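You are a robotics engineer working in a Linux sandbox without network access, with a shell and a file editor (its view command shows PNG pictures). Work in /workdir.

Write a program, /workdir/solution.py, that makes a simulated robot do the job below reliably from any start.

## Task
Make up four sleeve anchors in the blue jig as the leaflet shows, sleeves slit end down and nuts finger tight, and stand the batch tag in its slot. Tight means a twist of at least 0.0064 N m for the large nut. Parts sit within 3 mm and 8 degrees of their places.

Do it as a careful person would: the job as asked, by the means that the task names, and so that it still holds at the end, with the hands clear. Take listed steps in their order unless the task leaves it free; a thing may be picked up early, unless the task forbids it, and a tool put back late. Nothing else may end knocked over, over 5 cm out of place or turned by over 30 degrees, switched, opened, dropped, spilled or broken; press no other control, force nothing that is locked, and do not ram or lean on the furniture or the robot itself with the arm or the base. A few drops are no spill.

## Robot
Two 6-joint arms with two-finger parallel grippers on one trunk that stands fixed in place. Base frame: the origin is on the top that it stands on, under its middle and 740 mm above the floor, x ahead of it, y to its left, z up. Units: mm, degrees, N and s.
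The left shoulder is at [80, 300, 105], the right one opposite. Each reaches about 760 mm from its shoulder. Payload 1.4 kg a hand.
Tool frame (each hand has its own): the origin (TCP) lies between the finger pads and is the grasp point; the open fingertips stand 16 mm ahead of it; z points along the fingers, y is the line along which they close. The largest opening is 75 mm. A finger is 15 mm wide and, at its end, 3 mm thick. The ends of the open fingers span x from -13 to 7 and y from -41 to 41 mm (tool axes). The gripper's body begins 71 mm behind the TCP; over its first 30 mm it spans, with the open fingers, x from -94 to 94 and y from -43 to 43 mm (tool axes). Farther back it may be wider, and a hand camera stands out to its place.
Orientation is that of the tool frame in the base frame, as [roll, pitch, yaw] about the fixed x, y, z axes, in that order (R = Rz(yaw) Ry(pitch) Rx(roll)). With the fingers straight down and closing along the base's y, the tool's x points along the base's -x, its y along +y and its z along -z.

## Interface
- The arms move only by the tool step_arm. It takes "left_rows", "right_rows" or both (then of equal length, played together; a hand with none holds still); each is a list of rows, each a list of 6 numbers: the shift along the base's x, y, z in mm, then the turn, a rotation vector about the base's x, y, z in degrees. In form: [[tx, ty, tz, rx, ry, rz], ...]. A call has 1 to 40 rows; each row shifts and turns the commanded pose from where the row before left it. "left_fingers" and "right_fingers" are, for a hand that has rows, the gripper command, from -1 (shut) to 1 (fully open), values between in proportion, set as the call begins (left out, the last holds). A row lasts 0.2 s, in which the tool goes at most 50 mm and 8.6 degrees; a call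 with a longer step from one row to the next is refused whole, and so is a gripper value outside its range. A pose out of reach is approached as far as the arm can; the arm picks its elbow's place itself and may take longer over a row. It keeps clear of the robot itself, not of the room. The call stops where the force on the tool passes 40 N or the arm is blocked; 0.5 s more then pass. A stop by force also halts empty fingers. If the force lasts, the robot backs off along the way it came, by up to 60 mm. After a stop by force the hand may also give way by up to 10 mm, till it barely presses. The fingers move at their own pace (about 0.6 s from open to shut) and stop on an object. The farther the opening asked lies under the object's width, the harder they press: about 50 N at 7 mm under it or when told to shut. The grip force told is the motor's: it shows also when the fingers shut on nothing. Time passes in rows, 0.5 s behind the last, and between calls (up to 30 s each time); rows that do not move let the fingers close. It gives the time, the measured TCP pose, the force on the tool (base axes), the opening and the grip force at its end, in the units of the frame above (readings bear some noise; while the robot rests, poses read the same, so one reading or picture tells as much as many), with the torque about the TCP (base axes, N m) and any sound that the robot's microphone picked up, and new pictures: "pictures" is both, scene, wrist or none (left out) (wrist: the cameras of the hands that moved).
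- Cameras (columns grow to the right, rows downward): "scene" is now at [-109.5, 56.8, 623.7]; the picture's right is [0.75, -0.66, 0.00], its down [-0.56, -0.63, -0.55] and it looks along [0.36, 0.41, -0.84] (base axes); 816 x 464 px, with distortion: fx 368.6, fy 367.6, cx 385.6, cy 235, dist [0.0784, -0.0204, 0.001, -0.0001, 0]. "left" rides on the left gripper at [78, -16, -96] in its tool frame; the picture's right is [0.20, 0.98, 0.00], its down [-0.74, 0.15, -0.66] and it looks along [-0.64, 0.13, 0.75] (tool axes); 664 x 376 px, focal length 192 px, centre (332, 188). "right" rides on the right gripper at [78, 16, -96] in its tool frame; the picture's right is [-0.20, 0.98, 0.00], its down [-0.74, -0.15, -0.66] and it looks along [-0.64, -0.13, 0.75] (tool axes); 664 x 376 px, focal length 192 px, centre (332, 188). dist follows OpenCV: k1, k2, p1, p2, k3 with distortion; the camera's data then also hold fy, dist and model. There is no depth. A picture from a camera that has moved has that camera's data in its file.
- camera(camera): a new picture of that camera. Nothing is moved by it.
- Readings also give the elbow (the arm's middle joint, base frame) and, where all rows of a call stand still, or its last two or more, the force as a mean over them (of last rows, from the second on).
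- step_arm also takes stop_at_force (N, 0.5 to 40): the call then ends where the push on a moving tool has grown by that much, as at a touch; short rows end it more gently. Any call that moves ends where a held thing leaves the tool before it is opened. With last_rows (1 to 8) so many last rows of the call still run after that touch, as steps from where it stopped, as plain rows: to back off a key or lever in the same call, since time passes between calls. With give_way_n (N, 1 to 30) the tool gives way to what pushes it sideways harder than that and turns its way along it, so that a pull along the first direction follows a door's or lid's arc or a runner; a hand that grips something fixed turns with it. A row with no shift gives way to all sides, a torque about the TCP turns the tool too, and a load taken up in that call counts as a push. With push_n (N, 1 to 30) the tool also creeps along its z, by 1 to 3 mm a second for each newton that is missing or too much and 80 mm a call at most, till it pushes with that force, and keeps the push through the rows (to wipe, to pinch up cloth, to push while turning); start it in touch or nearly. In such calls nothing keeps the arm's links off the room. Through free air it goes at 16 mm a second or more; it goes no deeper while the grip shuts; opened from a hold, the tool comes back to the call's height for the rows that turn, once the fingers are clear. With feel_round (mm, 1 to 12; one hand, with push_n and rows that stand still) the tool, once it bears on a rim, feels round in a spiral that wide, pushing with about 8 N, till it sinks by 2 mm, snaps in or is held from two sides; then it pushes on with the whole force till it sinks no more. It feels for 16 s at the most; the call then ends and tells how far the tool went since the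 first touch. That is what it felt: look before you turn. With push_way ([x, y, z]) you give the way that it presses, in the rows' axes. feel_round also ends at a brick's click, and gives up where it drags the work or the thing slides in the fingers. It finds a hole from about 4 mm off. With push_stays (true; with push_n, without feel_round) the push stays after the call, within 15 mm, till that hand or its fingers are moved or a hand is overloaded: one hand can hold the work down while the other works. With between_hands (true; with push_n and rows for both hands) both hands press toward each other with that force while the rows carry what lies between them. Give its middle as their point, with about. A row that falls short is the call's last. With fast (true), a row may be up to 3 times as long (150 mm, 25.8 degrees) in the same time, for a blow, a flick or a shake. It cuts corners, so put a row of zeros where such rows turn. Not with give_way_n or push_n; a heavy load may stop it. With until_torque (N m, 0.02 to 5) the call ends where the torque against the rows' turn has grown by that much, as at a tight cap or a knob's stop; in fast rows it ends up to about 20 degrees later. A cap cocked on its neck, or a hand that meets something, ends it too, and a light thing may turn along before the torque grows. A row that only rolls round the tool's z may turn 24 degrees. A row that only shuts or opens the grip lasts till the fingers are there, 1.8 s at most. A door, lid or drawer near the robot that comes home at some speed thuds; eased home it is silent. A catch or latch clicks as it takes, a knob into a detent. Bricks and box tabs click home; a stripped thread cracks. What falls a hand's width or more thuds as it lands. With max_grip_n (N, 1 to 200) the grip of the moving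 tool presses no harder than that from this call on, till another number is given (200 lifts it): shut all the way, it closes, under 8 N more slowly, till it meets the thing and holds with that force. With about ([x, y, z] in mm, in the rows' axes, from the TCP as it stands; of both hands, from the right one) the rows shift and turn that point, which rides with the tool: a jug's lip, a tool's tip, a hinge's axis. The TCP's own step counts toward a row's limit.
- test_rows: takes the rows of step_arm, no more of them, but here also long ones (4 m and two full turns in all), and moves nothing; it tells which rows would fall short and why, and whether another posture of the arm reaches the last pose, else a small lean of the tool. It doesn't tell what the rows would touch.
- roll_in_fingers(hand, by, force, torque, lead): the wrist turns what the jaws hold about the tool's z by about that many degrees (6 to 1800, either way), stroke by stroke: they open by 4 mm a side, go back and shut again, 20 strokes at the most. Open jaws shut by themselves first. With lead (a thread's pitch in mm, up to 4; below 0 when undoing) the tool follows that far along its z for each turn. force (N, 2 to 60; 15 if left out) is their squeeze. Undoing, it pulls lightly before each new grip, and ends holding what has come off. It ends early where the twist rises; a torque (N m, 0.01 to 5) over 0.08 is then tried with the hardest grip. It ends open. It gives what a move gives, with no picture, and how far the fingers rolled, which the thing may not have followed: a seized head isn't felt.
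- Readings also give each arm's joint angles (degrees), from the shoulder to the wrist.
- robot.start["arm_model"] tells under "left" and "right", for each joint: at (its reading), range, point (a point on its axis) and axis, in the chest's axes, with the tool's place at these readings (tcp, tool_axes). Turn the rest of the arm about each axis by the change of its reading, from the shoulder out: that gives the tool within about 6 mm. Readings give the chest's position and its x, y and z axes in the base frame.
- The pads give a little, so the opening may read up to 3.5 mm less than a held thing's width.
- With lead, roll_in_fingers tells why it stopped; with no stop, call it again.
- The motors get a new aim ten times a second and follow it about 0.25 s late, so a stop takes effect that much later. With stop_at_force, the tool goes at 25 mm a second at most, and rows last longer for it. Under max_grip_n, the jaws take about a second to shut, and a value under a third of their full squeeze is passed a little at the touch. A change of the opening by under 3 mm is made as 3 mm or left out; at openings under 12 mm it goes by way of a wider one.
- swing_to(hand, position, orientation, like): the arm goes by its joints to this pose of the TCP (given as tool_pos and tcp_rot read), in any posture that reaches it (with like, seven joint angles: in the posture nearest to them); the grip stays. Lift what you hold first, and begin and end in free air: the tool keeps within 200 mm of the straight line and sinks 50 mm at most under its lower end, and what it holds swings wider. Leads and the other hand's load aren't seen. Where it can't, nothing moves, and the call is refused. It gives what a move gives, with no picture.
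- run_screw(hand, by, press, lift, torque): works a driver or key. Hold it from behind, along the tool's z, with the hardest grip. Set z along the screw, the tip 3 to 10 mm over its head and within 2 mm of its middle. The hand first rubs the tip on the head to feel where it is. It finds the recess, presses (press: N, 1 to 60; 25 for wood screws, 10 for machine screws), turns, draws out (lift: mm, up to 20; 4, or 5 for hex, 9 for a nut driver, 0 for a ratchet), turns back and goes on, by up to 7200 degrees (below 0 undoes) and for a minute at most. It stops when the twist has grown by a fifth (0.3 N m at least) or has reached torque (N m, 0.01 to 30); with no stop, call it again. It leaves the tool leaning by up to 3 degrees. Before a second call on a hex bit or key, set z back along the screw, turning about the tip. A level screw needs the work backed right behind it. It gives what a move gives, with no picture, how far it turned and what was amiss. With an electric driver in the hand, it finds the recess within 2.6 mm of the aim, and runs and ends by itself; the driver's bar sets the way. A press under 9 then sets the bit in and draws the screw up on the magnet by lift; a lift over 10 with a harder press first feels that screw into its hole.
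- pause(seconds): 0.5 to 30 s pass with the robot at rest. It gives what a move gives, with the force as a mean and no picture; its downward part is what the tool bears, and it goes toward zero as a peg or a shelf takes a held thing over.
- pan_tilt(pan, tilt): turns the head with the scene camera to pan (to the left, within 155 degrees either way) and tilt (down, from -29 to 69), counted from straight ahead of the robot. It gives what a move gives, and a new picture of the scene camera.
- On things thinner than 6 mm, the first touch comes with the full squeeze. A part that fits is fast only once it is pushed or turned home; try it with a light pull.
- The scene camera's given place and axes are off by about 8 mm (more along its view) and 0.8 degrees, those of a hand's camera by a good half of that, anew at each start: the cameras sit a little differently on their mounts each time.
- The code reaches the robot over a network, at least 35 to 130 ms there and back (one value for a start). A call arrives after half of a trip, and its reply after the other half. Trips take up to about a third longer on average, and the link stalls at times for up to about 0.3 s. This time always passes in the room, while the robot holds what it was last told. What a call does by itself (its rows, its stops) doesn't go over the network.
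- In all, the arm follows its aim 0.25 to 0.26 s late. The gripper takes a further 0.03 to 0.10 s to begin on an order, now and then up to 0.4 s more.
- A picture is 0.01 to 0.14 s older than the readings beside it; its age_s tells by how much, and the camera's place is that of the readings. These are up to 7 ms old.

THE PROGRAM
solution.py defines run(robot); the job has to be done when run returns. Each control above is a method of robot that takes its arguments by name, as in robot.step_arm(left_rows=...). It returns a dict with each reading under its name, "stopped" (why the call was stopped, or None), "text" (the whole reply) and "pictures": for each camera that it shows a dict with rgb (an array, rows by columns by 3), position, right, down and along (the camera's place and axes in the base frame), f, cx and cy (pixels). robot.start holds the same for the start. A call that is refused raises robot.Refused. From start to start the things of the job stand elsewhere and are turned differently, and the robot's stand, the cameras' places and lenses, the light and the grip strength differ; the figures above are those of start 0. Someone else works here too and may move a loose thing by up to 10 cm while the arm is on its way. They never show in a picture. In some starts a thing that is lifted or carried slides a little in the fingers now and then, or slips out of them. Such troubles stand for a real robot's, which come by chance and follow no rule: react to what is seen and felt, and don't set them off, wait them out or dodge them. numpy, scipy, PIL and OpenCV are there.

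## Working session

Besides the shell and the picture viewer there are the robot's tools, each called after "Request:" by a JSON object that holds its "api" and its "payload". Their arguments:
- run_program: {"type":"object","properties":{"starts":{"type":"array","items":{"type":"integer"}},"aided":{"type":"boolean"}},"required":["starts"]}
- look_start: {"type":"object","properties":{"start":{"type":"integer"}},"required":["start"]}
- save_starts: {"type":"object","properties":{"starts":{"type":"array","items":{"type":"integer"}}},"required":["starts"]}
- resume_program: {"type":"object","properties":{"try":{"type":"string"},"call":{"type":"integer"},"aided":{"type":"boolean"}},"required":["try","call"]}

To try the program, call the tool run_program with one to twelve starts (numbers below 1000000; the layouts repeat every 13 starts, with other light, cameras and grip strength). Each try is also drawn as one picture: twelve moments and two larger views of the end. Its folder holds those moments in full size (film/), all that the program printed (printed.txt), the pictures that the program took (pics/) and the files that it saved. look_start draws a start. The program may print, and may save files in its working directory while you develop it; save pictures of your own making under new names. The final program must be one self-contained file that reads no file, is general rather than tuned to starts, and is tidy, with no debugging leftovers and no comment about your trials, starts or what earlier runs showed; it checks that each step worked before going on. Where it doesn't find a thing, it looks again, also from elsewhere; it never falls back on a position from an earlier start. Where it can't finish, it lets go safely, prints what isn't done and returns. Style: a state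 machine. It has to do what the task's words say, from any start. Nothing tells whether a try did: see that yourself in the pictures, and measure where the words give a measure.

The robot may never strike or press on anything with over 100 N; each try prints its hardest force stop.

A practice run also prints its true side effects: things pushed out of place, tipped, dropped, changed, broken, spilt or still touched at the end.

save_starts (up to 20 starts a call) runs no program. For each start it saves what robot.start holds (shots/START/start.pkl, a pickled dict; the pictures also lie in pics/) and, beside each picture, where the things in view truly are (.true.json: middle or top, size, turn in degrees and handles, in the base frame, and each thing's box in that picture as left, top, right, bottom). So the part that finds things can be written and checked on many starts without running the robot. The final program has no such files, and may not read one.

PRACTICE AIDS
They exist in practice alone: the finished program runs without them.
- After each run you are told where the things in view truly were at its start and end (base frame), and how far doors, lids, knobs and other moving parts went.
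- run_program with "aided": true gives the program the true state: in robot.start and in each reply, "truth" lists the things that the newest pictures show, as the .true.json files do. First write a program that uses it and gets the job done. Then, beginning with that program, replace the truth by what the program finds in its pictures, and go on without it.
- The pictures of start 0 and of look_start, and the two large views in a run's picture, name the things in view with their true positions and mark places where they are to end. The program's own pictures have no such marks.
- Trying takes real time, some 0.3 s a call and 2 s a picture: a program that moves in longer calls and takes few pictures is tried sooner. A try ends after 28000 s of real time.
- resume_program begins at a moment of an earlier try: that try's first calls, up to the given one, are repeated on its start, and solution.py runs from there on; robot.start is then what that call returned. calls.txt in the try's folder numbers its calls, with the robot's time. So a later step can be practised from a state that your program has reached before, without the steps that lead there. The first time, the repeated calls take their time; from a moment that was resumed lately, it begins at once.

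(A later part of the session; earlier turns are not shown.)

```bash
cd /workdir && sed -n 860,1330p tmp/final.py
```

```text
        return self.gap(jaws(width), T, standing) > margin and self.gap(jaws(width), T, balls) > 0 \
            and min(self.gap(HOUSING, T, balls), self.headroom(HOUSING, T)) > 6

    def follow(self, path, look=False, **options):
        if any(q is None for q in path):
            raise Stopped("out of reach")
        while len(path) > 35:
            self.follow(path[:30], **dict(options, rest=0))
            path = path[30:]
        if look:
            options.update(pictures="wrist", rest=max(2, options.get("rest", 0)))
        done = self.arm.follow(path, **options)
        if self.kind and ("left the" in (self.arm.reply["stopped"] or "") or self.arm.width < self.kind.widths[0] - 3):
            raise Dropped
        if not done:
            raise Stopped(self.arm.reply["stopped"] or "out of reach")

    def slide(self, T, step=12, **options):
        """Go to a pose in a straight line."""
        now, q, path = self.world.tool(), self.arm.q, []
        shift, turn = T[:3, 3] - now[:3, 3], turn_of(T @ inv(now))
        count = int(max(norm(shift) / step, norm(turn) / 5)) + 1
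        for share in np.arange(1, count + 1) / count:
            X = pose(0, 0, 0, *turn * share) @ now
            X[:3, 3] = now[:3, 3] + shift * share
            path.append(self.world.joints(X, q))
            q = q if path[-1] is None else path[-1]
        self.follow(path, **options)

    def settle(self, T, point=(0, 0, 0), within=0.45, tries=4):
        """Nudge the tool until a point of it is where that pose puts it."""
        for _ in range(tries):
            miss = apply(self.world.tool(), point) - apply(T, point)
            if norm(miss[:2]) < within and abs(miss[2]) < 1.2 or norm(self.arm.force) > 6:
                return
            self.slide(T, rest=0)

    def travel(self, T, **options):
        """Swing to a pose, by the first of a few routes that is clear."""
        goal = self.joints(T, 0.5)
        if goal is None:
            raise Stopped("out of reach")
        ends, balls, best = (self.world.tool(), T), self.obstacles(), (-np.inf, None)
        rise, fall = (self.joints(self.highest(self.drawn_in(X, 280), max(0, 190 - X[2, 3])), 0.5) for X in ends)
        up, down = (self.joints(self.aloft(X), 0.5) for X in ends)
        for route in ([goal], [fall, goal], [rise, goal], [rise, fall, goal], [up, goal], [down, goal],
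                      [rise, up, down, fall, goal]):
            if all(q is not None for q in route):
                legs = [self.arm.between(a, b) for a, b in zip([self.arm.q, *route], route)]
                gap = min(self.clearance(self.world.tool(q=q), balls) for leg in legs for q in leg)
                if gap > best[0] + 1:
                    best = gap, legs
                if gap > 12:
                    break
        for leg in best[1][:-1]:
            self.follow(leg, rest=0)
        self.follow(best[1][-1], **options)

    def visit(self, T, **options):
        """Travel to a viewpoint, or as near to it as the arm gets."""
        with suppress(Stopped):
            self.travel(T, look=True, **options)

    def rise(self, height=142):
        """Go straight up to a height that clears the anchors, or as far as the arm can."""
        tool = self.world.tool()
        if tool[2, 3] < height - 3:
            self.slide(self.highest(tool, height - tool[2, 3]), step=10, free=False)

    def spin(self, points, yaws, lean=0, step=18, **options):
        """Turn the tool about the upright, from one point and yaw to another."""
        count = int(abs(yaws[1] - yaws[0]) / (step + 0.01)) + 2
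        path = [self.joints(hand_pose(point, yaw, lean), 0.3)
                for point, yaw in zip(np.linspace(*points, count), np.linspace(*yaws, count))]
        self.follow(path[1:], free=False, fast=True, **options)

    def twist(self, count):
        """Mean of some readings of the torque about the upright."""
        total = 0.0
        for _ in range(count):
            self.arm.follow([], free=False)
            total += self.arm.reply["left_wrist_torque"][2]
        return total / count

    def set_fingers(self, width, rest=3, **options):
        self.follow([], free=False, rest=rest, left_fingers=width / 37.5 - 1, **options)

    def part(self):
        """Pose of the held part."""
        return self.world.tool() @ self.held


class Winder:
    """Turns a nut by half turns. The aim at either end of a stroke is corrected by its last miss."""

    STROKES = 11           # from the bolt's end down to the washer
    OPENING = 28
    ABOVE, FEEL, GRIP = 134, 128.5, 118     # the TCP's height: clear of any nut, of a seated nut, and round either

    def __init__(self, hand, axis):
        self.hand, self.axis, self.point = hand, axis, np.r_[axis, self.GRIP]
        self.yaws, self.bias = hand.bearing(axis) + np.array([90, -90]), np.zeros((2, 3))

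    def miss(self):
        return self.hand.world.tool()[:3, 3] - self.point

    def go(self, height, **options):
        T = hand_pose([*self.axis, height], self.yaws[0])
        self.hand.slide(T, step=6, **options)
        self.hand.settle(T, within=0.6, tries=2)

    def pinch(self, squeeze):
        """Shut the fingers. Returns whether there is a nut between them."""
        self.hand.set_fingers(0, rest=1, max_grip_n=squeeze)
        return self.hand.arm.width > NUT.widths[0]

    def stands_high(self):
        """Come over the bolt, and feel for a nut just above where it is to end."""
        hand, above = self.hand, np.r_[self.axis, self.ABOVE]
        hand.set_fingers(self.OPENING, rest=1)
        if norm(self.miss()[:2]) > 15:
            hand.travel(hand_pose(above, self.yaws[0]))
        hand.spin((hand.world.tool()[:3, 3], above), (heading(-hand.world.tool()[:2, 0]), self.yaws[0]))
        self.go(self.FEEL)
        high = self.pinch(20)
        hand.set_fingers(self.OPENING, rest=1)
        return high

    def turn(self, press, squeeze):
        """Take the nut and turn it, aiming lower than it stands by press. Returns whether there is a nut."""
        if not self.pinch(squeeze):
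            self.hand.set_fingers(self.OPENING)
            return False
        self.hand.spin(self.bias + self.point - [[0, 0, press], [0, 0, press + 0.9]], self.yaws)
        return True

    def ease(self):
        self.hand.slide(hand_pose(self.point + self.bias[1], self.yaws[1]), free=False, rest=0)

    def let_go(self):
        self.hand.set_fingers(self.OPENING, rest=1)
        self.bias[1, :2] -= 0.6 * self.miss()[:2]

    def turn_back(self):
        self.hand.spin(self.bias[::-1] + self.point, self.yaws[::-1], step=24)
        self.bias[0] -= 0.7 * self.miss()
        self.bias[1, 2] = self.bias[0, 2]


# ---------------------------------------------------------------- the hand's camera

HOUSING_IN_VIEW = [Box([-95, -75, -100], [10, 75, -66])]


class Eye:
    """Takes pictures with the hand's camera and keeps the world and the held part up to date."""

    def __init__(self, hand):
        self.hand, self.arm, self.world, self.stock = hand, hand.arm, hand.world, hand.stock
        self.picture = self.bare = None

    def look(self, block=None):
        """Take in the newest picture. Returns how well that block was seen where it is expected."""
        world, hand = self.world, self.hand
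        if "left" not in self.arm.reply["pictures"]:
            hand.follow([], free=False, look=True)
        picture = self.picture = Picture(self.arm.reply["pictures"]["left"])
        world.moved()
        if hand.kind is None and self.arm.width > 25:
            world.see_fingers(picture)
        tool = world.view("hand", world.x)
        picture.cover(world.fingers() + HOUSING_IN_VIEW, tool, 1)
        self.bare = copy(picture)
        picture.cover(world.fingers() + HOUSING_IN_VIEW, tool, 3)
        if hand.kind:
            picture.cover([hand.kind.bulk], tool @ hand.held, 5)
        score = 0.0
        if block in world.found:
            fit = world.track(picture, block, self.stock.shapes(block))
            score = fit.score * (fit.count >= 60)
        return score

    def find(self, block):
        """Whether the block is in the newest picture, where it was or anywhere else."""
        world, shapes = self.world, self.stock.shapes(block)
        known = world.measure(self.picture, block, shapes, world.x, world.P, ()) if block in world.found else None
        fit = world.find(self.picture, block, shapes, 0.42 if known is None else max(0.42, known.score + 0.08))
        if fit is None and known is not None:
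            fit = world.track(self.picture, block, shapes)
        return fit is not None and fit.score > 0.42 and fit.count > 100

    def gauge(self):
        """Measure where the part sits in the fingers. Returns whether it was seen there."""
        hand, kind = self.hand, self.hand.kind
        picture = self.bare.only_green() if kind is TAG else self.bare
        tool = self.world.view("hand", self.world.x)
        fit = picture.fit(kind.outline, tool @ hand.taken @ pose(z=(inv(hand.taken) @ hand.held)[2, 3]), hand.doubt)
        slides = np.arange(-4 * hand.doubt[2, 2] ** 0.5, kind.length + 16 - inv(hand.taken)[2, 3], 2)
        other = best_fit(picture, kind.outline, [tool @ hand.taken @ pose(z=-s) for s in slides], hand.doubt)
        if worth(other) > worth(fit) + 3:
            fit = other
        if fit.score > 0.42:
            hand.held = inv(tool) @ fit.pose
        return fit.score > 0.42

    def measure(self, kind, block, guesses, around=(), shift=0.7):
        """Fit of a part that has about one of these poses in a block, and the pose at which it is seen."""
        picture = self.bare.only_green() if kind is TAG else self.bare
        view = self.world.view(block, self.world.x)
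        turn = {"nut": (0.4, 0.4, 2), "tag": (2, 2, 1)}.get(kind.name, (0.4, 0.4, 0.1))
        fit = best_fit(picture, [*kind.outline, *(around or self.world.burying(self.world.place(block) @ guesses[0]))], [view @ guess for guess in guesses],
                       spread_about(0, (shift, shift, 0.6), turn))
        return fit, inv(view) @ fit.pose

    def sighting(self, kind):
        """The newest picture, made ready for seeking a part in it."""
        self.look()
        for block in BLOCKS:
            self.world.track(self.picture, block, self.stock.shapes(block))
        return Sighting(self.picture, self.world, self.stock, kind)


# ---------------------------------------------------------------- stray parts

def halves(radius, z):
    points, along = circle(0, 0, z, radius, 10)
    return [(points[k:k + 5], along[k:k + 5]) for k in (0, 5)]


# What a stray part is looked for by, about its middle and with x towards the camera: groups of edges that must
# all be seen, and points that have its colour.
SKETCHES = {
    "bolt": ([line([0, y, -50], [0, y, 50], 10) for y in (5.8, -5.8)], line([0, 0, -50], [0, 0, 50], 6)[0]),
    "sleeve": ([line([0, y, -38], [0, y, 38], 10) for y in (8, -8)], line([0, 0, -36], [0, 0, 36], 6)[0]),
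    "washer": (halves(11.9, 1) + [circle(0, 0, 1, 6.6, 10)], circle(0, 0, 1, 9.2, 6)[0]),
    "nut": ([circle(0, 0, 5, 5.8, 10), circle(0, 0, 4, 10, 10)], circle(0, 0, 5, 8, 6)[0]),
    "tag": ([line([-25, 0, z], [25, 0, z], 5) for z in (28, -28)] + [line([x, 0, -28], [x, 0, 28], 5) for x in (25, -25)],
            np.array([[x, 0, z] for x in (-21, 0, 21) for z in (-24, 24)], float))}


class Sighting:
    """A picture reduced to the edges that the known things do not explain."""

    def __init__(self, picture, world, stock, kind):
        self.picture, self.kind, self.back = picture, kind, inv(world.camera())
        known, foreign = copy(picture), picture.green < -0.06
        for block in BLOCKS:
            shapes, view = stock.shapes(block), world.view(block, world.x)
            foreign &= picture.silhouette(shapes, view) == 0
            known.cover([shape for shape in shapes if isinstance(shape, (Rod, Screen))], view, 1)
            for u, v in picture.visible(shapes, view)[1]:
                cv2.circle(known.clear, (round(u), round(v)), 2, 0, -1)
        known.clear *= ~self.bulky(foreign, world.camera())
        slope = cv2.Sobel(picture.smooth, -1, 1, 0) + 1j * cv2.Sobel(picture.smooth, -1, 0, 1)
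        doubled = (slope ** 2).sum(2) / 64
        doubled *= np.clip((abs(doubled) ** 0.5 - 2.5) / 7, 0, 1) / (abs(doubled) + 1e-6)
        colour = picture.green > 0.1 if kind is TAG else (picture.green < -0.06) & (picture.warm > -0.1) & (picture.light > -1.1)
        self.layers = np.float32(np.dstack([doubled.real, doubled.imag, np.ones_like(colour), colour]) * known.clear[..., None])
        self.lure = self.layers[..., 3] * cv2.GaussianBlur(np.float32(abs(doubled) * known.clear), (0, 0), 3) ** 2

    def spots(self, heights, random):
        """Points at these heights that lie on something unexplained in the picture."""
        chance = np.float64(self.lure.ravel()) + 1e-6
        v, u = np.unravel_index(random.choice(chance.size, len(heights), p=chance / chance.sum()), self.lure.shape)
        uv = np.c_[u, v] + random.normal(0, 2, (len(u), 2))
        rays = np.c_[(uv - self.picture.centre) / self.picture.f, np.ones(len(u))] @ self.back[:3, :3]
        eye = inv(self.back)[:3, 3]
        return eye + rays * ((eye[2] - heights) / np.maximum(-rays[:, 2], 0.3))[:, None]

    def bulky(self, foreign, camera):
        """The pixels in and about patches that are too broad to be a part."""
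        v, u = np.indices(foreign.shape)
        rays = np.dstack([(np.dstack([u, v]) - self.picture.centre) / self.picture.f, np.ones(u.shape)])
        millimetres = camera[2, 3] / np.maximum(-rays @ camera[2, :3], 0.05) / self.picture.f
        core = cv2.distanceTransform(np.uint8(foreign), cv2.DIST_L2, 3) * millimetres > 15
        return cv2.distanceTransform(np.uint8(~core), cv2.DIST_L2, 3) < 20 / millimetres + 2

    def blur(self, pixels):
        self.map = cv2.GaussianBlur(self.layers, (0, 0), pixels)
        self.gain = (1 + (pixels / 1.6) ** 2) ** 0.5

    def support(self, middles, axes, sides):
        """How much speaks for the part at each of many poses; nothing where they are hidden."""
        edges, inside = SKETCHES[self.kind.name]
        R = np.float32(self.back[:3, :3].T)
        middles, axes = middles @ R + np.float32(self.back[:3, 3]), axes @ R
        sides = sides @ R if self.kind is TAG else unit(np.cross(middles, axes))
        frames = np.stack([np.cross(sides, axes), sides, axes], 1)

        def read(points):
            seen = np.float32(points) @ frames + middles[:, None]
            rays = seen[..., :2] / np.maximum(seen[..., 2:], 1)
            return rays, self.picture.sample(self.map, rays * self.picture.f + self.picture.centre, cv2.BORDER_CONSTANT)

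        groups = []
        for points, along in edges:
            (rays, value), along = read(points), np.float32(along) @ frames
            u, v = np.moveaxis(along[..., :2] - rays * along[..., 2:], -1, 0)
            edge = (value[..., 0] * (v * v - u * u) - value[..., 1] * 2 * u * v) / (u * u + v * v + 0.02)
            groups.append((np.minimum(self.gain * edge, value[..., 2]) - 0.25 * value[..., 2]).mean(1))
        value = read(inside)[1]
        return (np.min(groups, 0) + np.mean(groups, 0)) / 2 + 0.7 * (value[..., 3] - 0.9 * value[..., 2]).mean(1)


class Search:
    """Finds the pose of a stray part by trying very many and breeding the best."""

    def __init__(self, world, kind, near):
        self.world, self.kind, self.near, self.random = world, kind, near, np.random.default_rng(0)
        self.sightings, self.ruled_out = [], []

    def resting(self, middles, axes, sides):
        """Height at which the part's middle comes to rest when it is turned that way."""
        wide = self.kind.bulk.corners[:, 0].max()
        steps = np.linspace(-0.5, 0.5, 7 if self.kind.length > 50 else 2) * self.kind.length
        points = middles[:, None] + axes[:, None] * steps[:, None]
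        below = wide * (abs(np.cross(sides, axes)[:, 2]) if self.kind is TAG else np.sqrt(1.000001 - axes[:, 2] ** 2))
        return (self.world.ground(points, 3 * self.kind.rod) - axes[:, 2:] * steps).max(1) + below

    def scatter(self, count, sightings, near=None):
        """Poses on what the pictures show, or about a place: half of them lying or standing plainly."""
        random, rod = self.random, self.kind.rod
        plain = random.choice([0, 90], count, p=(0.3, 0.7) if rod else (0.6, 0.4) if self.kind is TAG else (1, 0))
        lean = np.radians(np.where(random.random(count) < 0.5, plain, random.uniform(0, 90 if rod else 45, count)))
        way = random.uniform(0, 2 * np.pi, count)
        axes = np.c_[np.sin(lean) * np.cos(way), np.sin(lean) * np.sin(way), np.cos(lean)]
        sides = np.cross(np.c_[-np.sin(way), np.cos(way), np.zeros(count)], axes)
        if near is None:
            heights = random.choice([3, 3, 17, 30], count) + self.kind.length / 2 * axes[:, 2]
            middles = np.vstack([seen.spots(z, random) for seen, z in zip(sightings, np.array_split(heights, len(sightings)))])
        else:
            middles = near + random.normal(0, 1, (count, 3)) * random.choice([5, 12], (count, 1))
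        middles[:, 2] = self.resting(middles, axes, sides) - self.depth(middles, axes) * random.uniform(0, 1.3, count).clip(0, 1)
        return np.float32([middles, axes, sides])

    def depth(self, middles, axes):
        """How far a rod may be sunk in a hole under its foot."""
        depth = np.zeros(len(middles))
        if self.kind.rod:
            feet = middles - axes * np.sign(axes[:, 2:]) * (self.kind.length / 2 - 15)
            for block, spots in (("rack", BOLT.spots + SLEEVE.spots), ("jig", [(0, y) for y in HOLES])):
                for hole in apply(self.world.place(block), [[*spot, 0] for spot in spots]):
                    depth[(norm(feet[:, :2] - hole[:2], axis=1) < 12) & (abs(axes[:, 2]) > 0.7)] = 26
        return depth

    def vary(self, poses, size):
        middles, axes, sides = poses
        shift, turn, roll = self.random.normal(0, size, poses.shape)
        axes = unit(axes + turn * 1.5 / max(self.kind.length, 20))
        sides = unit(np.cross(np.cross(axes, sides + roll / 30), axes))
        return np.float32([middles + shift + axes * roll[:, :1] * self.kind.length / 40, axes, sides])

    def scores(self, poses, sightings):
        """Mean support in the pictures, less a toll for floating, sinking in and leaning."""
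        total = np.zeros(poses.shape[1])
        for k in range(0, len(total), 10000):
            total[k:k + 10000] = sum(sighting.support(*poses[:, k:k + 10000]) for sighting in sightings)
        afloat, upright = poses[0, :, 2] - self.resting(*poses), abs(poses[1, :, 2])
        toll = 0.03 * np.maximum(0, afloat - 12) + 0.1 * np.maximum(0, -afloat - 3 - self.depth(*poses[:2]))
        toll += 0.01 * np.maximum(0, norm(poses[0, :, :2] - self.world.arm.chain.foot, axis=1) - 560)
        askew = np.sqrt(1.000001 - upright ** 2)
        if self.kind in (WASHER, NUT):
            toll += 0.5 * askew * (1 + 2 * (upright < 0.7))
        else:
            toll += 1.5 * askew * upright * (self.world.ground(poses[0], self.kind.length / 2) == 0)
        for middle in self.ruled_out:
            toll += 9 * (norm(poses[0] - middle, axis=1) < 20)
        return total - toll

    def breed(self, poses, sightings):
        """The likeliest pose of the part's middle, and how much speaks for it."""
        for blur, count, size in ((2.5, 3000, 2.5), (2, 1000, 2), (1.5, 300, 1.2), (1, 100, 0.7), (0.7, 30, 0.4), (0.7, 1, 0)):
            for sighting in sightings:
                sighting.blur(blur)
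            scores = self.scores(poses, sightings)
            kept = poses[:, np.argsort(-scores)[:count]]
            poses = np.concatenate([kept] + [self.vary(kept, size) for _ in range(30)], 1)
        middle, axis, side = kept[:, 0]
        return frame([np.cross(side, axis), side, axis], middle), scores.max()

    def likeliest(self):
        """The place that most looks like the part in the newest pictures, if any does."""
        middle, score = self.breed(self.scatter(200000, self.sightings[-3:]), self.sightings[-6:])
        return middle[:3, 3] if score > 0.4 else None

    def polish(self, guess, spread, sightings):
        """Fit the outline in several pictures at once. Returns the pose and the fits."""
        part, unsure = guess, spread_about(self.kind.length / 2, (0.8,) * 3, (0.3,) * 3)
        shapes = self.kind.outline + self.world.burying(guess)
        for _ in range(3):
            hessian = inv(spread)
            pull = hessian @ six(inv(part) @ guess)
            fits = [seen.picture.fit(shapes, seen.back @ part, spread + unsure) for seen in sightings]
            for seen, fit in zip(sightings, fits):
                weight = fit.hessian @ inv(np.eye(6) + unsure @ fit.hessian)
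                hessian, pull = hessian + weight, pull + weight @ six(inv(seen.back @ part) @ fit.pose)
            part = part @ pose(*np.linalg.solve(hessian, pull))
        return part, fits

    def share(self, part):
        """The share of the outline that the newest pictures show of a part at that very pose."""
        fits = self.polish(part, spread_about(0, (0.7,) * 3, (0.5,) * 3), self.sightings[-3:])[1]
        return sum(fit.score * fit.count for fit in fits) / max(1, sum(fit.count for fit in fits))

    def examine(self, near):
        """The pose of the part's foot from the last few, close pictures; None if it is not the part."""
        kind, sightings = self.kind, self.sightings[-3:]
        middle, support = self.breed(self.scatter(60000, sightings, near), sightings)
        middle = middle @ pose(rx=180 * (tilt(middle) > 90))
        axis, lying = middle[:3, 2], kind.rod and tilt(middle) > 75
        if lying:
            axis = unit(axis * [1, 1, 0])
        elif tilt(middle) < (3 if kind.rod else 14):
            axis = np.array([0, 0, 1.0])
        side = unit(np.cross(axis, middle[:3, 0]))
        level = frame([np.cross(side, axis), side, axis], middle[:3, 3])
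        rest = self.resting(level[None, :3, 3], axis[None], side[None])[0]
        settled = axis[2] in (0, 1) and abs(level[2, 3] - rest) < 6
        if settled:
            middle, middle[2, 3] = level, rest
        middle = middle if kind is TAG else facing(middle, [0.01, 0, -1])
        spread = spread_about(kind.length / 2, (1 if settled and lying else 2, 2, 1 if settled and not lying else 2),
                              (3 if lying or not settled else 0.3, 0.3 if settled else 3, 2))
        variants = [pose(rx=flip) @ pose(z=z) for flip in (0, 180)[:1 + (tilt(middle) > 55)] for z in (-6, -3, 0, 3, 6)] \
            if kind.rod else [pose(rz=a) for a in range(0, 60 if kind is NUT else 1, 10)]
        part, fits = max((self.polish(middle @ variant @ pose(z=-kind.length / 2), spread, sightings) for variant in variants),
                         key=lambda option: sum(map(worth, option[1])))
        if kind is SLEEVE and tilt(middle) > 55:
            part = max(part, part @ pose(z=kind.length, rx=180), key=self.slit)
        if support / 3 > 0.2 and sum(map(worth, fits)) > 0.08 * sum(fit.count for fit in fits):
            return part
        self.ruled_out.append(near)
        return None

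    def slit(self, sleeve):
        """How clearly a dark line runs up from the sleeve's foot to a dark spot."""
        best = 0.0
        for seen in self.sightings:
            T = seen.back @ sleeve
            a, z = np.meshgrid(np.radians(heading(inv(T)[:2, 3]) + np.arange(-70, 71, 7)), np.arange(5.0, 72))
            uv = seen.picture.project(apply(T, np.dstack([8 * np.cos(a), 8 * np.sin(a), z])))
            if seen.picture.sample(seen.picture.clear, uv, cv2.BORDER_CONSTANT).min() > 0.5:
                light = seen.picture.sample(seen.picture.light, uv)
                darker = (light[::-1] - light)[:26, 2:-2].mean(0)
                spot = (light[29:36].mean(0) - light[21:29].min(0)).max()
                best = max(best, (darker - np.median(darker)).max() + spot / 2)
        return best


# ---------------------------------------------------------------- the job

ANCHORS = [(0, HOLES[k]) for k in (2, 1, 3, 0)]
ORDER = [(kind, place) for kind in STACK for place in ANCHORS] + [(TAG, tuple(SLOT.mean(0)[:2]))]
FIRST_LOOK = {"jig": (170, 0), "rack": (260, -55), "board": (260, 65)}        # distance and bearing
JIG_VIEWS = ((-10, 150, 0, -50), (0, 150, 0, 45), (0, 190, 22, 20), (10, 150, 0, 0))
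TOUR = (-75, -38, 0, 38, 75)                                                  # bearings that cover the table
NUDGES = [np.zeros(2)] + [radius * point[:2] for radius, count in ((1.5, 4), (3.2, 8))
                          for point in circle(0, 0, 0, 1, count)[0]]
SEEN = {"bolt": 0.42, "sleeve": 0.33, "washer": 0.42, "tag": 0.44}            # share of its outline that must be found
PULL = 14              # mm by which a started nut is lifted to try it
TIGHT = 0.0064         # N m

Site = namedtuple("Site", "block place mouth seat")                           # where a held part is to go


class GiveUp(Exception):
    """This step cannot be done."""


class Job:
    """The state machine. Each state is a method that returns the next one."""
```

```bash
cd /workdir && sed -n 1330,1640p tmp/final.py
```

```text
    """The state machine. Each state is a method that returns the next one."""

    def __init__(self, robot):
        self.arm, self.stock = Arm(robot), Stock()
        self.world = World(self.arm)
        self.hand = Hand(self.arm, self.world, self.stock)
        self.eye = Eye(self.hand)
        self.todo, self.failures, self.false_starts, self.tight = list(ORDER), 0, 0, False
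        self.kind = self.place = None                  # the step in hand
        self.block = self.part = self.spot = None      # the part's pose in a block; no spot if it has gone astray
        self.grip = self.lean = None                   # the tool's pose in the part's frame
        self.site = self.turn = None                   # where the part goes next, and from which side
        self.nudge, self.hunt, self.lay_by, self.winder = np.zeros(2), None, None, None

    def run(self):
        state = self.survey
        while state:
            try:
                state = state()
            except Dropped:
                state = self.lost
            except (Stopped, self.arm.robot.Refused):
                self.failures += 1
                state = self.recover
            except GiveUp as why:
                print(f"Stopping: {why}.")
                state = self.finish

    # ------------------------------------------------------------ finding things

    def survey(self):
        hand = self.hand
        hand.travel(hand.overlook(260, 0))
        self.seek("jig")
        for (bearing, *view), fingers in zip(JIG_VIEWS, (0.3, 0.3, 0, 0)):
            middle = self.world.place("jig")[:3, 3]
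            hand.travel(hand.polar(np.clip(hand.radius(middle) + 15, 170, 200), hand.bearing(middle) + bearing, *view),
                        left_fingers=fingers, look=True)
            self.eye.look("jig")
        self.seek("board")
        self.seek("rack")
        return self.choose

    def seek(self, block):
        """Look for a block from one place after another."""
        hand, (radius, bearing) = self.hand, FIRST_LOOK[block]
        if block in self.world.found:
            bearing = hand.bearing(self.world.place(block)[:3, 3])
        for offset in (0, -30, 30, -60, 60, -90, 90):
            for distance in (radius, 190, 320) if abs(bearing + offset) < 110 else ():
                hand.travel(hand.overlook(distance, bearing + offset), look=True)
                self.eye.look()
                if self.eye.find(block):
                    return
        raise GiveUp(f"the {block} was not found")

    def choose(self):
        if not self.todo:
            return self.finish
        self.kind, self.place = self.todo[0]
        if not self.stock.kept[self.kind.name]:
            raise GiveUp(f"no {self.kind.name} is left")
        holder = self.world.place(self.kind.holder)
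        self.spot = min(self.stock.kept[self.kind.name], key=lambda spot: self.hand.radius(apply(holder, [*spot, 0])))
        self.block, self.part = self.kind.holder, pose(*self.spot, self.kind.foot, rz=90)
        return self.approach

    # ------------------------------------------------------------ taking a part

    def target(self):
        """Pose of the part that is to be taken."""
        return self.world.place(self.block) @ self.part

    def approach(self):
        hand, eye, kind = self.hand, self.eye, self.kind
        middle = self.world.place(kind.holder)[:3, 3]
        radius = np.clip(hand.radius(middle) - 55, 200, 310)
        hand.travel(hand.polar(radius, hand.bearing(middle), 165, 12), left_fingers=kind.opening / 37.5 - 1, look=True)
        eye.look()
        if not eye.find(kind.holder):
            self.seek(kind.holder)
        return self.reach

    def clear_of(self, grip, part):
        """The pose from which the open fingers come down round the part."""
        top = apply(part, self.kind.bulk.corners)[:, 2].max()
        return pose(*unit([0, 0, 1] - grip[:3, 1] * grip[2, 1]) * max(26, top + 24 - grip[2, 3])) @ grip

    def grips(self, holds):
        """Poses of the tool round the part that touch nothing else, each with its lean; the handiest first."""
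        hand, kind, part, astray = self.hand, self.kind, self.target(), self.spot is None
        middle, period = apply(part, [0, 0, kind.length / 2]), {"nut": 60, "tag": 180}.get(kind.name)
        balls, bearing = hand.obstacles(middle, 45 if kind is TAG else 14), hand.bearing(middle)
        if not period:
            part = facing(part, [*unit(middle[:2] - hand.foot), -100])
        for margin in (6, 1):
            for ahead, height, lean in holds:
                options = [part @ pose(rz=yaw) @ hand_pose([ahead, 0, height], 0, lean) for yaw in range(0, 360, period or 20)]
                turns = [abs(wrap(heading(grip[:2, 1]) - 90 - bearing)) for grip in options]
                for turn, grip in sorted(zip(turns, options), key=lambda option: option[0]):
                    short = max(0, 0.3 - hand.headroom(jaws(kind.opening), grip))
                    grip = pose(z=short) @ grip
                    if turn < (105 if astray or period else 65) and short < (3 if kind is NUT else 11) \
                            and abs(grip[2, 1]) < 0.3 and hand.fits_in(grip, kind.opening, balls, margin):
                        yield grip, lean

    def plan_grip(self):
        """Choose a grip with which the arm can lift the part and fit it, or else stand a stray rod in the rack."""
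        hand, kind, part = self.hand, self.kind, self.target()
        sites = [Site("jig", self.place, kind.mouth, kind.seat)]
        if kind.rod and not self.spot:
            free = {*BOLT.spots, *SLEEVE.spots} - {*self.stock.kept["bolt"], *self.stock.kept["sleeve"]}
            sites += [Site("rack", spot, 34, kind.foot) for spot in kind.spots if spot in free]
        for self.site, room in product(sites, (10 + 3 * min(self.failures, 3), 3)):
            for grip, self.lean in self.grips(kind.holds(self.spot is None)):
                lifted = pose(z=kind.lift - kind.foot) @ grip if self.spot else self.clear_of(grip, part)
                if hand.allows([lifted, grip], room) and self.plan_turn(in_jaws(inv(grip) @ part), room / 2):
                    self.grip, self.lay_by = inv(part) @ grip, None
                    return True
        return kind.rod and self.spot is None and self.plan_lay_by()

    def plan_lay_by(self):
        """Choose a grip across a rod that lies awkwardly, and a free place to lay it down the right way round."""
        hand, kind, part = self.hand, self.kind, self.target()
        balls, middle = hand.obstacles(), pose(z=kind.length / 2)
        places = [hand.polar(radius, bearing, kind.bulk.radius + 1, 0, turn) @ pose(ry=-90) @ inv(middle)
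                  for bearing in (0, 15, -15, 30, -30, -45) for radius in (250, 215) for turn in (85, -85)]
        places = [X for X in places if hand.gap([kind.bulk], X, balls * [1, 1, 0, 1]) > 28]
        holds = [(0, kind.length * share, lean) for lean in (90, -90, 75, -75, 105, -105, 60, -60, -120, 120)
                 for share in (0.5, 0.7, 0.3)]
        for grip, self.lean in self.grips(holds):
            if hand.allows([self.clear_of(grip, part), grip], 3):
                self.grip = inv(part) @ grip
                for self.lay_by in places:
                    down = self.lay_by @ self.grip
                    if hand.headroom(HOUSING + jaws(kind.opening), down) > -2 and hand.allows([pose(z=30) @ down, down], 5):
                        return True
        return False

    def locate(self):
        """Measure a nut, which lies loose, or a part that has gone astray. Returns whether it is there."""
        kind = self.kind
        if kind is not NUT and self.spot:
            return True
        guesses = [self.part @ pose(rz=a) for a in range(-30, 30, 5)] if kind is NUT else [self.part]
        fit, seen = self.eye.measure(kind, self.block, guesses, shift=0.7 if self.spot else 2)
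        if fit.score > 0.33:
            seen[2, 3] = self.part[2, 3]
            self.part = self.part @ pose(rz=six(inv(self.part) @ seen)[5] * (kind is NUT))
            self.part[:3, 3] = seen[:3, 3]
        return fit.score > 0.25

    def reach(self):
        hand, kind = self.hand, self.kind
        for _ in range(2 if kind is NUT else 1):
            if not self.plan_grip():
                raise GiveUp(f"the {kind.name} is out of reach")
            grip = self.target() @ self.grip
            above = self.clear_of(grip, self.target())
            hand.travel(hand.highest(above, 6) if hand.joints(above) is not None else hand.highest(grip, 60),
                        left_fingers=kind.opening / 37.5 - 1, look=True)
            if self.eye.look(self.block) < 0.42 and self.spot:
                return self.retry
            if not self.locate():
                return self.missing
        return self.take

    def take(self):
        hand, kind = self.hand, self.kind
        hand.slide(pose(z=4) @ self.target() @ self.grip, step=8, stop_at_force=15)
        hand.settle(self.target() @ self.grip, within=0.8, tries=2)
        self.eye.look(self.block)
        if not self.locate() and kind.rod:
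            return self.missing
        hand.settle(self.target() @ self.grip, within=0.9, tries=3)
        flat = kind is WASHER and not self.spot and hand.headroom(self.world.fingers(), self.target() @ self.grip) < 0.5
        if flat:
            hand.slide(pose(z=-3.5) @ self.target() @ self.grip, free=False)
        hand.set_fingers(0, rest=5, max_grip_n=200)
        if not kind.widths[0] < self.arm.width < kind.widths[1]:
            hand.set_fingers(kind.opening)
            return self.missing
        hand.kind, hand.taken = kind, in_jaws(inv(self.grip) if flat else inv(self.world.tool()) @ self.target())
        hand.held, leaning = hand.taken, 3 < tilt(self.target()) < 87
        hand.doubt = spread_about(inv(hand.held)[2, 3], (0.6, 0.25, 1) if self.spot else (1.2, 0.25, 1 + kind.rod),
                                  (0.4, 4 if leaning else 1.5, 2 if kind is NUT else 0.1))
        if self.spot:
            self.stock.kept[kind.name].remove(self.spot)
        return self.lift

    def lift(self):
        hand, kind, part = self.hand, self.kind, self.target()
        way = part[:3, 2] if kind.rod and tilt(part) < 45 else np.array([0, 0, 1])
        clear = pose(*way * min(32, kind.lift - kind.foot)) @ self.world.tool()
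        if hand.joints(clear, 0.5) is not None:
            hand.slide(clear, step=6, free=False, rest=0)
        wish = max(kind.lift, kind.mouth) + 20 - hand.part()[2, 3]
        hand.slide(hand.highest(self.world.tool(), max(0, wish)), step=20, look=True)
        self.eye.look()
        self.eye.gauge()
        return self.carry

    # ------------------------------------------------------------ fitting it

    def over(self, z, out=0, held=None):
        """The tool's pose that holds the part upright with its foot at that height over its place."""
        hand, block = self.hand, self.world.place(self.site.block)
        point = apply(block, [*self.site.place + self.nudge, z])
        point[:2] += out * unit(point[:2] - hand.foot)
        return pose(*point, rz=heading(block[:2, 0]) + self.turn) @ inv(hand.held if held is None else held)

    def plan_turn(self, held, room):
        """Choose from which side the hand comes to the site. Returns whether it can from any."""
        hand, kind, site, block = self.hand, self.kind, self.site, self.world.place(self.site.block)
        point = apply(block, [*site.place, 0])
        ahead = wrap(hand.bearing(point) - heading(block[:2, 0]))
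        if kind is TAG:
            turns = sorted((90, -90), key=lambda turn: abs(turn - ahead))
        elif kind is NUT:
            turns = ahead + np.array([30, 50, 70])
        else:
            sides = (42, -46, 30, 56, -60, 75, -75) if ahead < 2 else (-46, 42, -60, 56, 30, -75, 75)
            turns = ahead + np.array((0,) * int(self.lean < 14) + sides + (15, -25, 0, 90, -90))
        balls = hand.obstacles(point, 40 if kind is TAG else 15)
        for self.turn in turns:
            high, low = (self.over(z, held=held) for z in (site.mouth + 16, site.seat - 5))
            if hand.fits_in(pose(z=5) @ low, kind.opening, balls, 3) and hand.allows([high, low], room):
                return True
        return False

    def carry(self):
        hand, kind, site, self.nudge = self.hand, self.kind, self.site, np.zeros(2)
        if self.lay_by is not None:
            return self.lay_down
        if not any(self.plan_turn(held, room) for held in (hand.held, hand.taken) for room in (10, 5, 0)):
            raise GiveUp(f"the place of the {kind.name} is out of reach")
        near = next((T for T in (self.over(site.mouth + 15, out) for out in (55, 25)) if hand.joints(T, 2.5) is not None),
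                    self.over(site.mouth + 15))
        hand.travel(hand.highest(near, 10 if site.mouth > 50 else 35), look=True)
        self.eye.look(site.block)
        self.eye.gauge()
        return self.aim

    def aim(self):
        hand, kind, site = self.hand, self.kind, self.site
        hand.slide(self.over(site.mouth + 16), look=True)
        self.eye.look(site.block)
        self.eye.gauge()
        hand.slide(self.over(site.mouth + 5), step=5)
        hand.settle(self.over(site.mouth + 5), hand.held[:3, 3], tries=3)
        self.eye.look(site.block)
        self.eye.gauge()
        return self.set_on if kind is NUT else self.insert

    def lower(self, heights):
        """Lower the part through these heights until it rests on something. Returns its foot's height."""
        for z in heights:
            self.hand.slide(self.over(z), step=6, free=False, rest=0)
            foot = self.hand.part()[:3, 3]
            if foot[2] > z + 3.5:
                break
        return self.hand.part()[2, 3]

    def insert(self):
        hand, site = self.hand, self.site
        for self.nudge in NUDGES[:None if self.failures else 5]:
            if self.nudge.any():
                hand.slide(self.over(max(site.mouth, hand.part()[2, 3]) + 4), step=5, free=False, rest=0)
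            hand.settle(self.over(site.mouth + 4), hand.held[:3, 3])
            if self.lower(site.mouth + np.array([2, 0, -2, -5, -8])) < site.mouth - 4:
                return self.seat
        return self.retry

    def seat(self):
        hand, kind, site, entered = self.hand, self.kind, self.site, self.nudge
        stages = {60, 42, 37, 33} if kind is SLEEVE else set()
        stages |= set(site.seat + np.array([10, 3, -1, -5, -10, -15, -20]))
        foot = self.lower(sorted((z for z in stages if z < hand.part()[2, 3] - 3), reverse=True))
        for nudge in NUDGES[1:5]:
            if foot > site.seat + 2.5:
                self.nudge = entered + nudge
                foot = self.lower([foot - 5, site.seat - 5])
        self.nudge = entered
        hand.slide(self.over(foot), free=False, rest=0)
        return self.let_go()

    def let_go(self):
        """Open the fingers with the part at its site. Returns the next state."""
        hand, kind, site = self.hand, self.kind, self.site
        hand.kind = None
        (self.stock.fitted if site.block == "jig" else self.stock.kept)[kind.name].append(site.place)
        hand.set_fingers(kind.opening)
        if site.block == "jig":
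            return self.check
        self.spot = site.place
        hand.rise()
        return self.choose

    def inspect(self):
        """Look at the part just fitted, from up to three sides. Returns its pose in the jig if it is there."""
        hand, kind, jig = self.hand, self.kind, self.world.place("jig")
        hand.rise(110 if kind is TAG else 142)
        turns = [pose()]
        views = [None] + [hand.polar(max(hand.radius(self.axis()), 150), hand.bearing(self.axis()), 146, 8, turn)
                          for turn in (-40, 40)]
        if kind is TAG:
            turns = [pose(z=28, rx=a) @ pose(z=-28, rz=-90) for a in range(-24, 25, 4)]
            views = [hand_pose(apply(jig, [*np.add(self.place, shift), 100]), heading(jig[:2, 0]) + turn, lean)
                     for *shift, turn, lean in ((0, 0, 0, 12), (20, 20, -35, 0), (45, 25, -40, 0), (70, 0, 0, 0))]
        around = [Rod(0, 0, radius, -kind.seat, top - kind.seat, "")
                  for radius, top in {"bolt": [(23, 35)], "sleeve": [(23, 35), (6, 108)], "washer": [(6, 108)]}.get(kind.name, [])]
```

```bash
cd /workdir && sed -n 1640,1900p tmp/final.py
```

```text
                  for radius, top in {"bolt": [(23, 35)], "sleeve": [(23, 35), (6, 108)], "washer": [(6, 108)]}.get(kind.name, [])]
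        guesses, found = [[pose(*self.place, kind.seat + z) @ turn for z in np.arange(*heights, 1.5) for turn in turns]
                          for heights in ((-2, 5), (7, 20))], []
        for view in views:
            if view is not None:
                if hand.radius(view[:3, 3]) < 120 or not hand.allows([view], 10):
                    continue
                hand.visit(view)
            self.eye.look("jig")
            low, raised = (self.eye.measure(kind, "jig", group, around) for group in guesses)
            fit, seen = raised if raised[0].score > low[0].score + 0.06 else low
            if fit.score > SEEN[kind.name]:
                found.append(seen)
                if self.seated(seen):
                    break
        return min(found, key=lambda seen: seen[2, 3], default=None)

    def seated(self, seen):
        return seen[2, 3] < self.kind.seat + 6 and tilt(seen) < 8

    def check(self):
        """Is the part at its place, and all the way down?"""
        self.block, self.part, self.spot = "jig", pose(*self.place, self.kind.seat), None
        if self.kind is NUT:
            return self.check_nut
        seen = self.inspect()
        if seen is None:
            return self.not_there
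        self.part = seen
        return self.judge

    def not_there(self):
        self.stock.fitted[self.kind.name].remove(self.place)
        return self.missing

    def judge(self):
        if self.seated(self.part):
            return self.advance
        self.stock.fitted[self.kind.name].remove(self.place)
        self.count_failure()
        return self.reach

    def advance(self):
        self.hand.rise(110 if self.kind is TAG else 142)
        self.todo.pop(0)
        self.failures, self.false_starts, self.tight = 0, 0, False
        return self.choose

    # ------------------------------------------------------------ running a nut down

    def axis(self):
        return apply(self.world.place("jig"), [*self.place, 0])[:2]

    def set_on(self):
        """Set the nut squarely on the bolt's end."""
        hand, mouth, self.nudge = self.hand, NUT.mouth, NUDGES[self.false_starts]
        for _ in range(4):
            hand.slide(self.over(mouth + 4), step=5, rest=0)
            hand.settle(self.over(mouth + 4), hand.held[:3, 3])
            foot = self.lower(mouth + np.array([2, 0, -2, -5, -8]))
            if norm((hand.part() - self.over(foot) @ hand.held)[:2, 3]) < 1.2:
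                break
        return self.start_thread if abs(foot - mouth) < 4 else self.retry

    def twirl(self, by, z):
        """Turn the held nut about the bolt, aiming its foot at that height."""
        path = []
        for self.turn in self.turn + np.linspace(0, by, 11)[1:]:
            path.append(self.hand.joints(self.over(z), 0.3))
        self.hand.follow(path, free=False, fast=True)

    def has_caught(self):
        """Lift the nut a little. If it has caught the thread, the washer is seen to come up with it."""
        self.hand.slide(self.over(NUT.mouth + PULL), step=5, free=False, look=True)
        self.eye.look("jig")
        guesses = [pose(*self.place, WASHER.seat + z) for z in np.arange(-1.5, PULL + 2, 1.5)]
        _, seen = self.eye.measure(WASHER, "jig", guesses, [Rod(0, 0, 6, -90, 13, "")])
        return seen[2, 3] > WASHER.seat + PULL / 2

    def start_thread(self):
        foot = self.hand.part()[2, 3]
        with suppress(Stopped):
            self.twirl(-120, foot - 4.3)
            if self.false_starts < 4 and not self.has_caught():
                self.false_starts += 1
                self.twirl(120, NUT.mouth + PULL)
                return self.set_on
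            self.hand.slide(self.over(foot - 0.6), step=5, free=False, rest=0)
        return self.let_go()

    def check_nut(self):
        self.hand.rise()
        self.eye.look("jig")
        self.winder = Winder(self.hand, self.axis())
        if self.winder.stands_high():
            self.tight = False
            return self.run_down
        return self.advance if self.tight else self.tighten

    def run_down(self):
        winder = self.winder
        self.count_failure()
        winder.go(winder.GRIP)
        for stroke in range(winder.STROKES):
            if not winder.turn(4 if stroke < 2 else 1, 20):
                return self.not_there
            winder.let_go()
            winder.turn_back()
        return self.check_nut

    def tighten(self):
        """Turn on with the nut pressed down, until the twist that it takes is well over what is asked."""
        winder, twists = self.winder, []
        self.count_failure()
        winder.go(winder.GRIP)
        while not self.tight and len(twists) < 8:
            if not winder.turn(10, 200):
                return self.not_there
            loaded = self.hand.twist(8)
            winder.ease()
            winder.let_go()
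            twists.append(loaded - self.hand.twist(8))
            self.tight = len(twists) > 3 and np.mean(twists[-4:]) > 2 * TIGHT
            winder.turn_back()
        return self.check_nut

    # ------------------------------------------------------------ a part that has gone astray

    def lost(self):
        """The part has slipped from the fingers. Over its place, it may have fallen into it."""
        hand = self.hand
        self.block, self.part, self.spot = "jig", inv(self.world.place("jig")) @ hand.part(), None
        hand.kind = None
        if self.site.block == "jig" and norm(self.part[:2, 3] - self.place) < 15:
            return self.let_go()
        hand.set_fingers(self.kind.opening)
        return self.missing

    def missing(self):
        """The part is not where it was thought to be."""
        self.count_failure()
        if self.spot:
            self.stock.kept[self.kind.name].remove(self.spot)
        self.spot, self.hunt = None, Search(self.world, self.kind, apply(self.target(), [0, 0, self.kind.length / 2]))
        self.hand.rise()
        return self.search

    def sight(self, views):
        for view in views:
            self.hand.visit(view, left_fingers=-0.2)
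            self.hunt.sightings.append(self.eye.sighting(self.kind))

    def close_views(self, point):
        """Low poses from which a point is seen from different sides."""
        hand, balls = self.hand, self.hand.obstacles()
        for turn in (60, 0, -60):
            yaw = hand.bearing(point) + turn
            views = (hand_pose(point + [0, 0, z], yaw, lean) @ pose(x=back)
                     for z in (65, 95, 125, 155) for lean, back in ((25, 20), (10, 0), (0, -30), (35, 50)))
            view = next((T for T in views if hand.clearance(T, balls) > 18 and hand.allows([T], 10)), None)
            if view is not None:
                yield view

    def search(self):
        """Look about where the part last was, then farther off, and take a close look at what may be it."""
        hand, hunt, kind = self.hand, self.hunt, self.kind
        radius, bearing = hand.radius(hunt.near), hand.bearing(hunt.near)
        sweeps = [[(radius - 20, bearing + offset) for offset in (0, 18, -18)]]
        sweeps += [[(180, b), (290, b + 12), (330, b - 12)] for b in sorted(TOUR, key=lambda b: abs(b - bearing))]
        for sweep in sweeps:
            self.sight(hand.overlook(np.clip(r, 170, 340), np.clip(b, -90, 100)) for r, b in sweep)
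            if sweep is sweeps[0] and self.fell_back():
                return self.choose
            point = hunt.likeliest()
            views = [] if point is None else list(self.close_views(point))
            self.sight(views)
            part = hunt.examine(point) if views else None
            if part is not None:
                return self.found(part)
        raise GiveUp(f"a {self.kind.name} has gone astray and was not found")

    def fell_back(self):
        """Whether the part stands in its holder again; if so, it is entered there."""
        kind, kept = self.kind, self.stock.kept[self.kind.name]
        for spot in set(kind.spots) - set(kept) if kind is not NUT else ():
            if self.hunt.share(self.world.place(kind.holder) @ pose(*spot, kind.foot, rz=90)) > (0.33 if kind.rod else 0.5):
                kept.append(spot)
                return True
        return False

    def lay_down(self):
        self.part = inv(self.world.place(self.block)) @ self.lay_by
        self.put_back()
        return self.missing

    def found(self, part):
        self.block = min(BLOCKS, key=lambda block: norm(self.world.place(block)[:3, 3] - part[:3, 3]))
        if norm(part[:2, 3] - self.axis()) < 4 and tilt(part) < 8 and part[2, 3] > self.kind.seat - 6:
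            self.block = "jig"
            self.stock.fitted[self.kind.name].append(self.place)
        self.part = inv(self.world.place(self.block)) @ part
        if self.place not in self.stock.fitted[self.kind.name]:
            return self.reach
        return self.check_nut if self.kind is NUT else self.judge

    # ------------------------------------------------------------ other troubles, and the end

    def count_failure(self):
        self.failures += 1
        if self.failures > 10:
            raise GiveUp(f"the {self.kind.name} could not be fitted" if self.kind else "the arm is blocked")

    def retry(self):
        self.count_failure()
        return self.recover

    def recover(self):
        """Back off, and take the step up again where it can be."""
        if self.failures > 10:
            self.count_failure()
        hand = self.hand
        if hand.kind:
            hand.rise(self.world.tool()[2, 3] + max(10, self.site.mouth + 15 - hand.part()[2, 3]))
            return self.carry
        if self.kind is None:
            return self.survey
        hand.set_fingers(self.kind.opening)
        hand.rise()
        if self.place in self.stock.fitted[self.kind.name]:
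            return self.check
        return self.choose if self.spot else self.missing

    def put_back(self):
        """Set the held part down where it was taken."""
        hand = self.hand
        grip = self.target() @ self.grip @ hand.taken @ inv(hand.held)
        grip = pose(z=max(0, -hand.headroom(self.world.fingers(), grip))) @ grip
        hand.travel(hand.highest(grip, self.kind.lift - self.kind.foot if self.spot else 40))
        try:
            hand.slide(grip, step=5, stop_at_force=8)
        finally:
            hand.kind = None
            hand.set_fingers(self.kind.opening)

    def finish(self):
        hand = self.hand
        for kind, place in self.todo:
            print(f"Not done: the {kind.name} at {place[1]:.0f} mm along the jig.")
        for step in [self.put_back] * bool(hand.kind) + [hand.rise, lambda: hand.travel(hand.polar(290, 0, 185, 15), look=True)]:
            try:
                step()
            except (Stopped, Dropped, self.arm.robot.Refused) as why:
                print(f"While clearing the hand away: {why!r}")


def run(robot):
    Job(robot).run()
```

```bash
cd /workdir && cat final.sh mk.sh && awk 'length>120 {print FILENAME": "FNR": "length}' tmp/final.py | wc -l && awk 'length>125 {print FNR": "$0}' tmp/final.py
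```

```text
#!/bin/bash
cd /workdir
python3 - <<'P'
import glob,re
s=''.join(open(f).read() for f in sorted(glob.glob('src/[a-y]_*.py')))
s=''.join(l for l in s.splitlines(True) if not l.rstrip().endswith('# dev'))
s=re.sub(r"look\((None|[^,()]+), (?:kind\.name \+ )?'[^']*'\)",r"look(\1)",s).replace("look(None)","look()")
s=s.replace("def look(self, block=None, tag=''):","def look(self, block=None):")
s=s.replace("fingers = world.see_fingers(picture)","world.see_fingers(picture)")
s=s.replace('''            self.absorb("hand", fit, 0.5)
        return fit
''','''            self.absorb("hand", fit, 0.5)
''')
s=s.replace("except (Stopped, self.arm.robot.Refused) as why:\n                self.failures","except (Stopped, self.arm.robot.Refused):\n                self.failures")
s=s.replace('fit, seen = self.eye.measure(WASHER','_, seen = self.eye.measure(WASHER')
s=re.sub(r"\n{4,}","\n\n\n",s).rstrip()+"\n"
assert not re.search(r"\b(note|keep|dump|Spy|truth_at|truth_of)\(",s)
open('tmp/final.py','w').write(s)
P
python3 -m py_compile tmp/final.py
#!/bin/bash
cd /workdir
if [ -z "$1" ]; then cat src/[a-y]_*.py dev/hook.py > solution.py; else cat src/[a-y]_*.py dev/hook.py dev/$1.py > solution.py; fi
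python3 -m py_compile solution.py
21
1070:         fit = best_fit(picture, [*kind.outline, *(around or self.world.burying(self.world.place(block) @ guesses[0]))], [view @ guess for guess in guesses],
1116:         colour = picture.green > 0.1 if kind is TAG else (picture.green < -0.06) & (picture.warm > -0.1) & (picture.light > -1.1)
1117:         self.layers = np.float32(np.dstack([doubled.real, doubled.imag, np.ones_like(colour), colour]) * known.clear[..., None])
1189:             middles = np.vstack([seen.spots(z, random) for seen, z in zip(sightings, np.array_split(heights, len(sightings)))])
1192:         middles[:, 2] = self.resting(middles, axes, sides) - self.depth(middles, axes) * random.uniform(0, 1.3, count).clip(0, 1)
1231:         for blur, count, size in ((2.5, 3000, 2.5), (2, 1000, 2), (1.5, 300, 1.2), (1, 100, 0.7), (0.7, 30, 0.4), (0.7, 1, 0)):
1285:         part, fits = max((self.polish(middle @ variant @ pose(z=-kind.length / 2), spread, sightings) for variant in variants),
1427:                 options = [part @ pose(rz=yaw) @ hand_pose([ahead, 0, height], 0, lean) for yaw in range(0, 360, period or 20)]
1640:                   for radius, top in {"bolt": [(23, 35)], "sleeve": [(23, 35), (6, 108)], "washer": [(6, 108)]}.get(kind.name, [])]
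1888:         for step in [self.put_back] * bool(hand.kind) + [hand.rise, lambda: hand.travel(hand.polar(290, 0, 185, 15), look=True)]:
```

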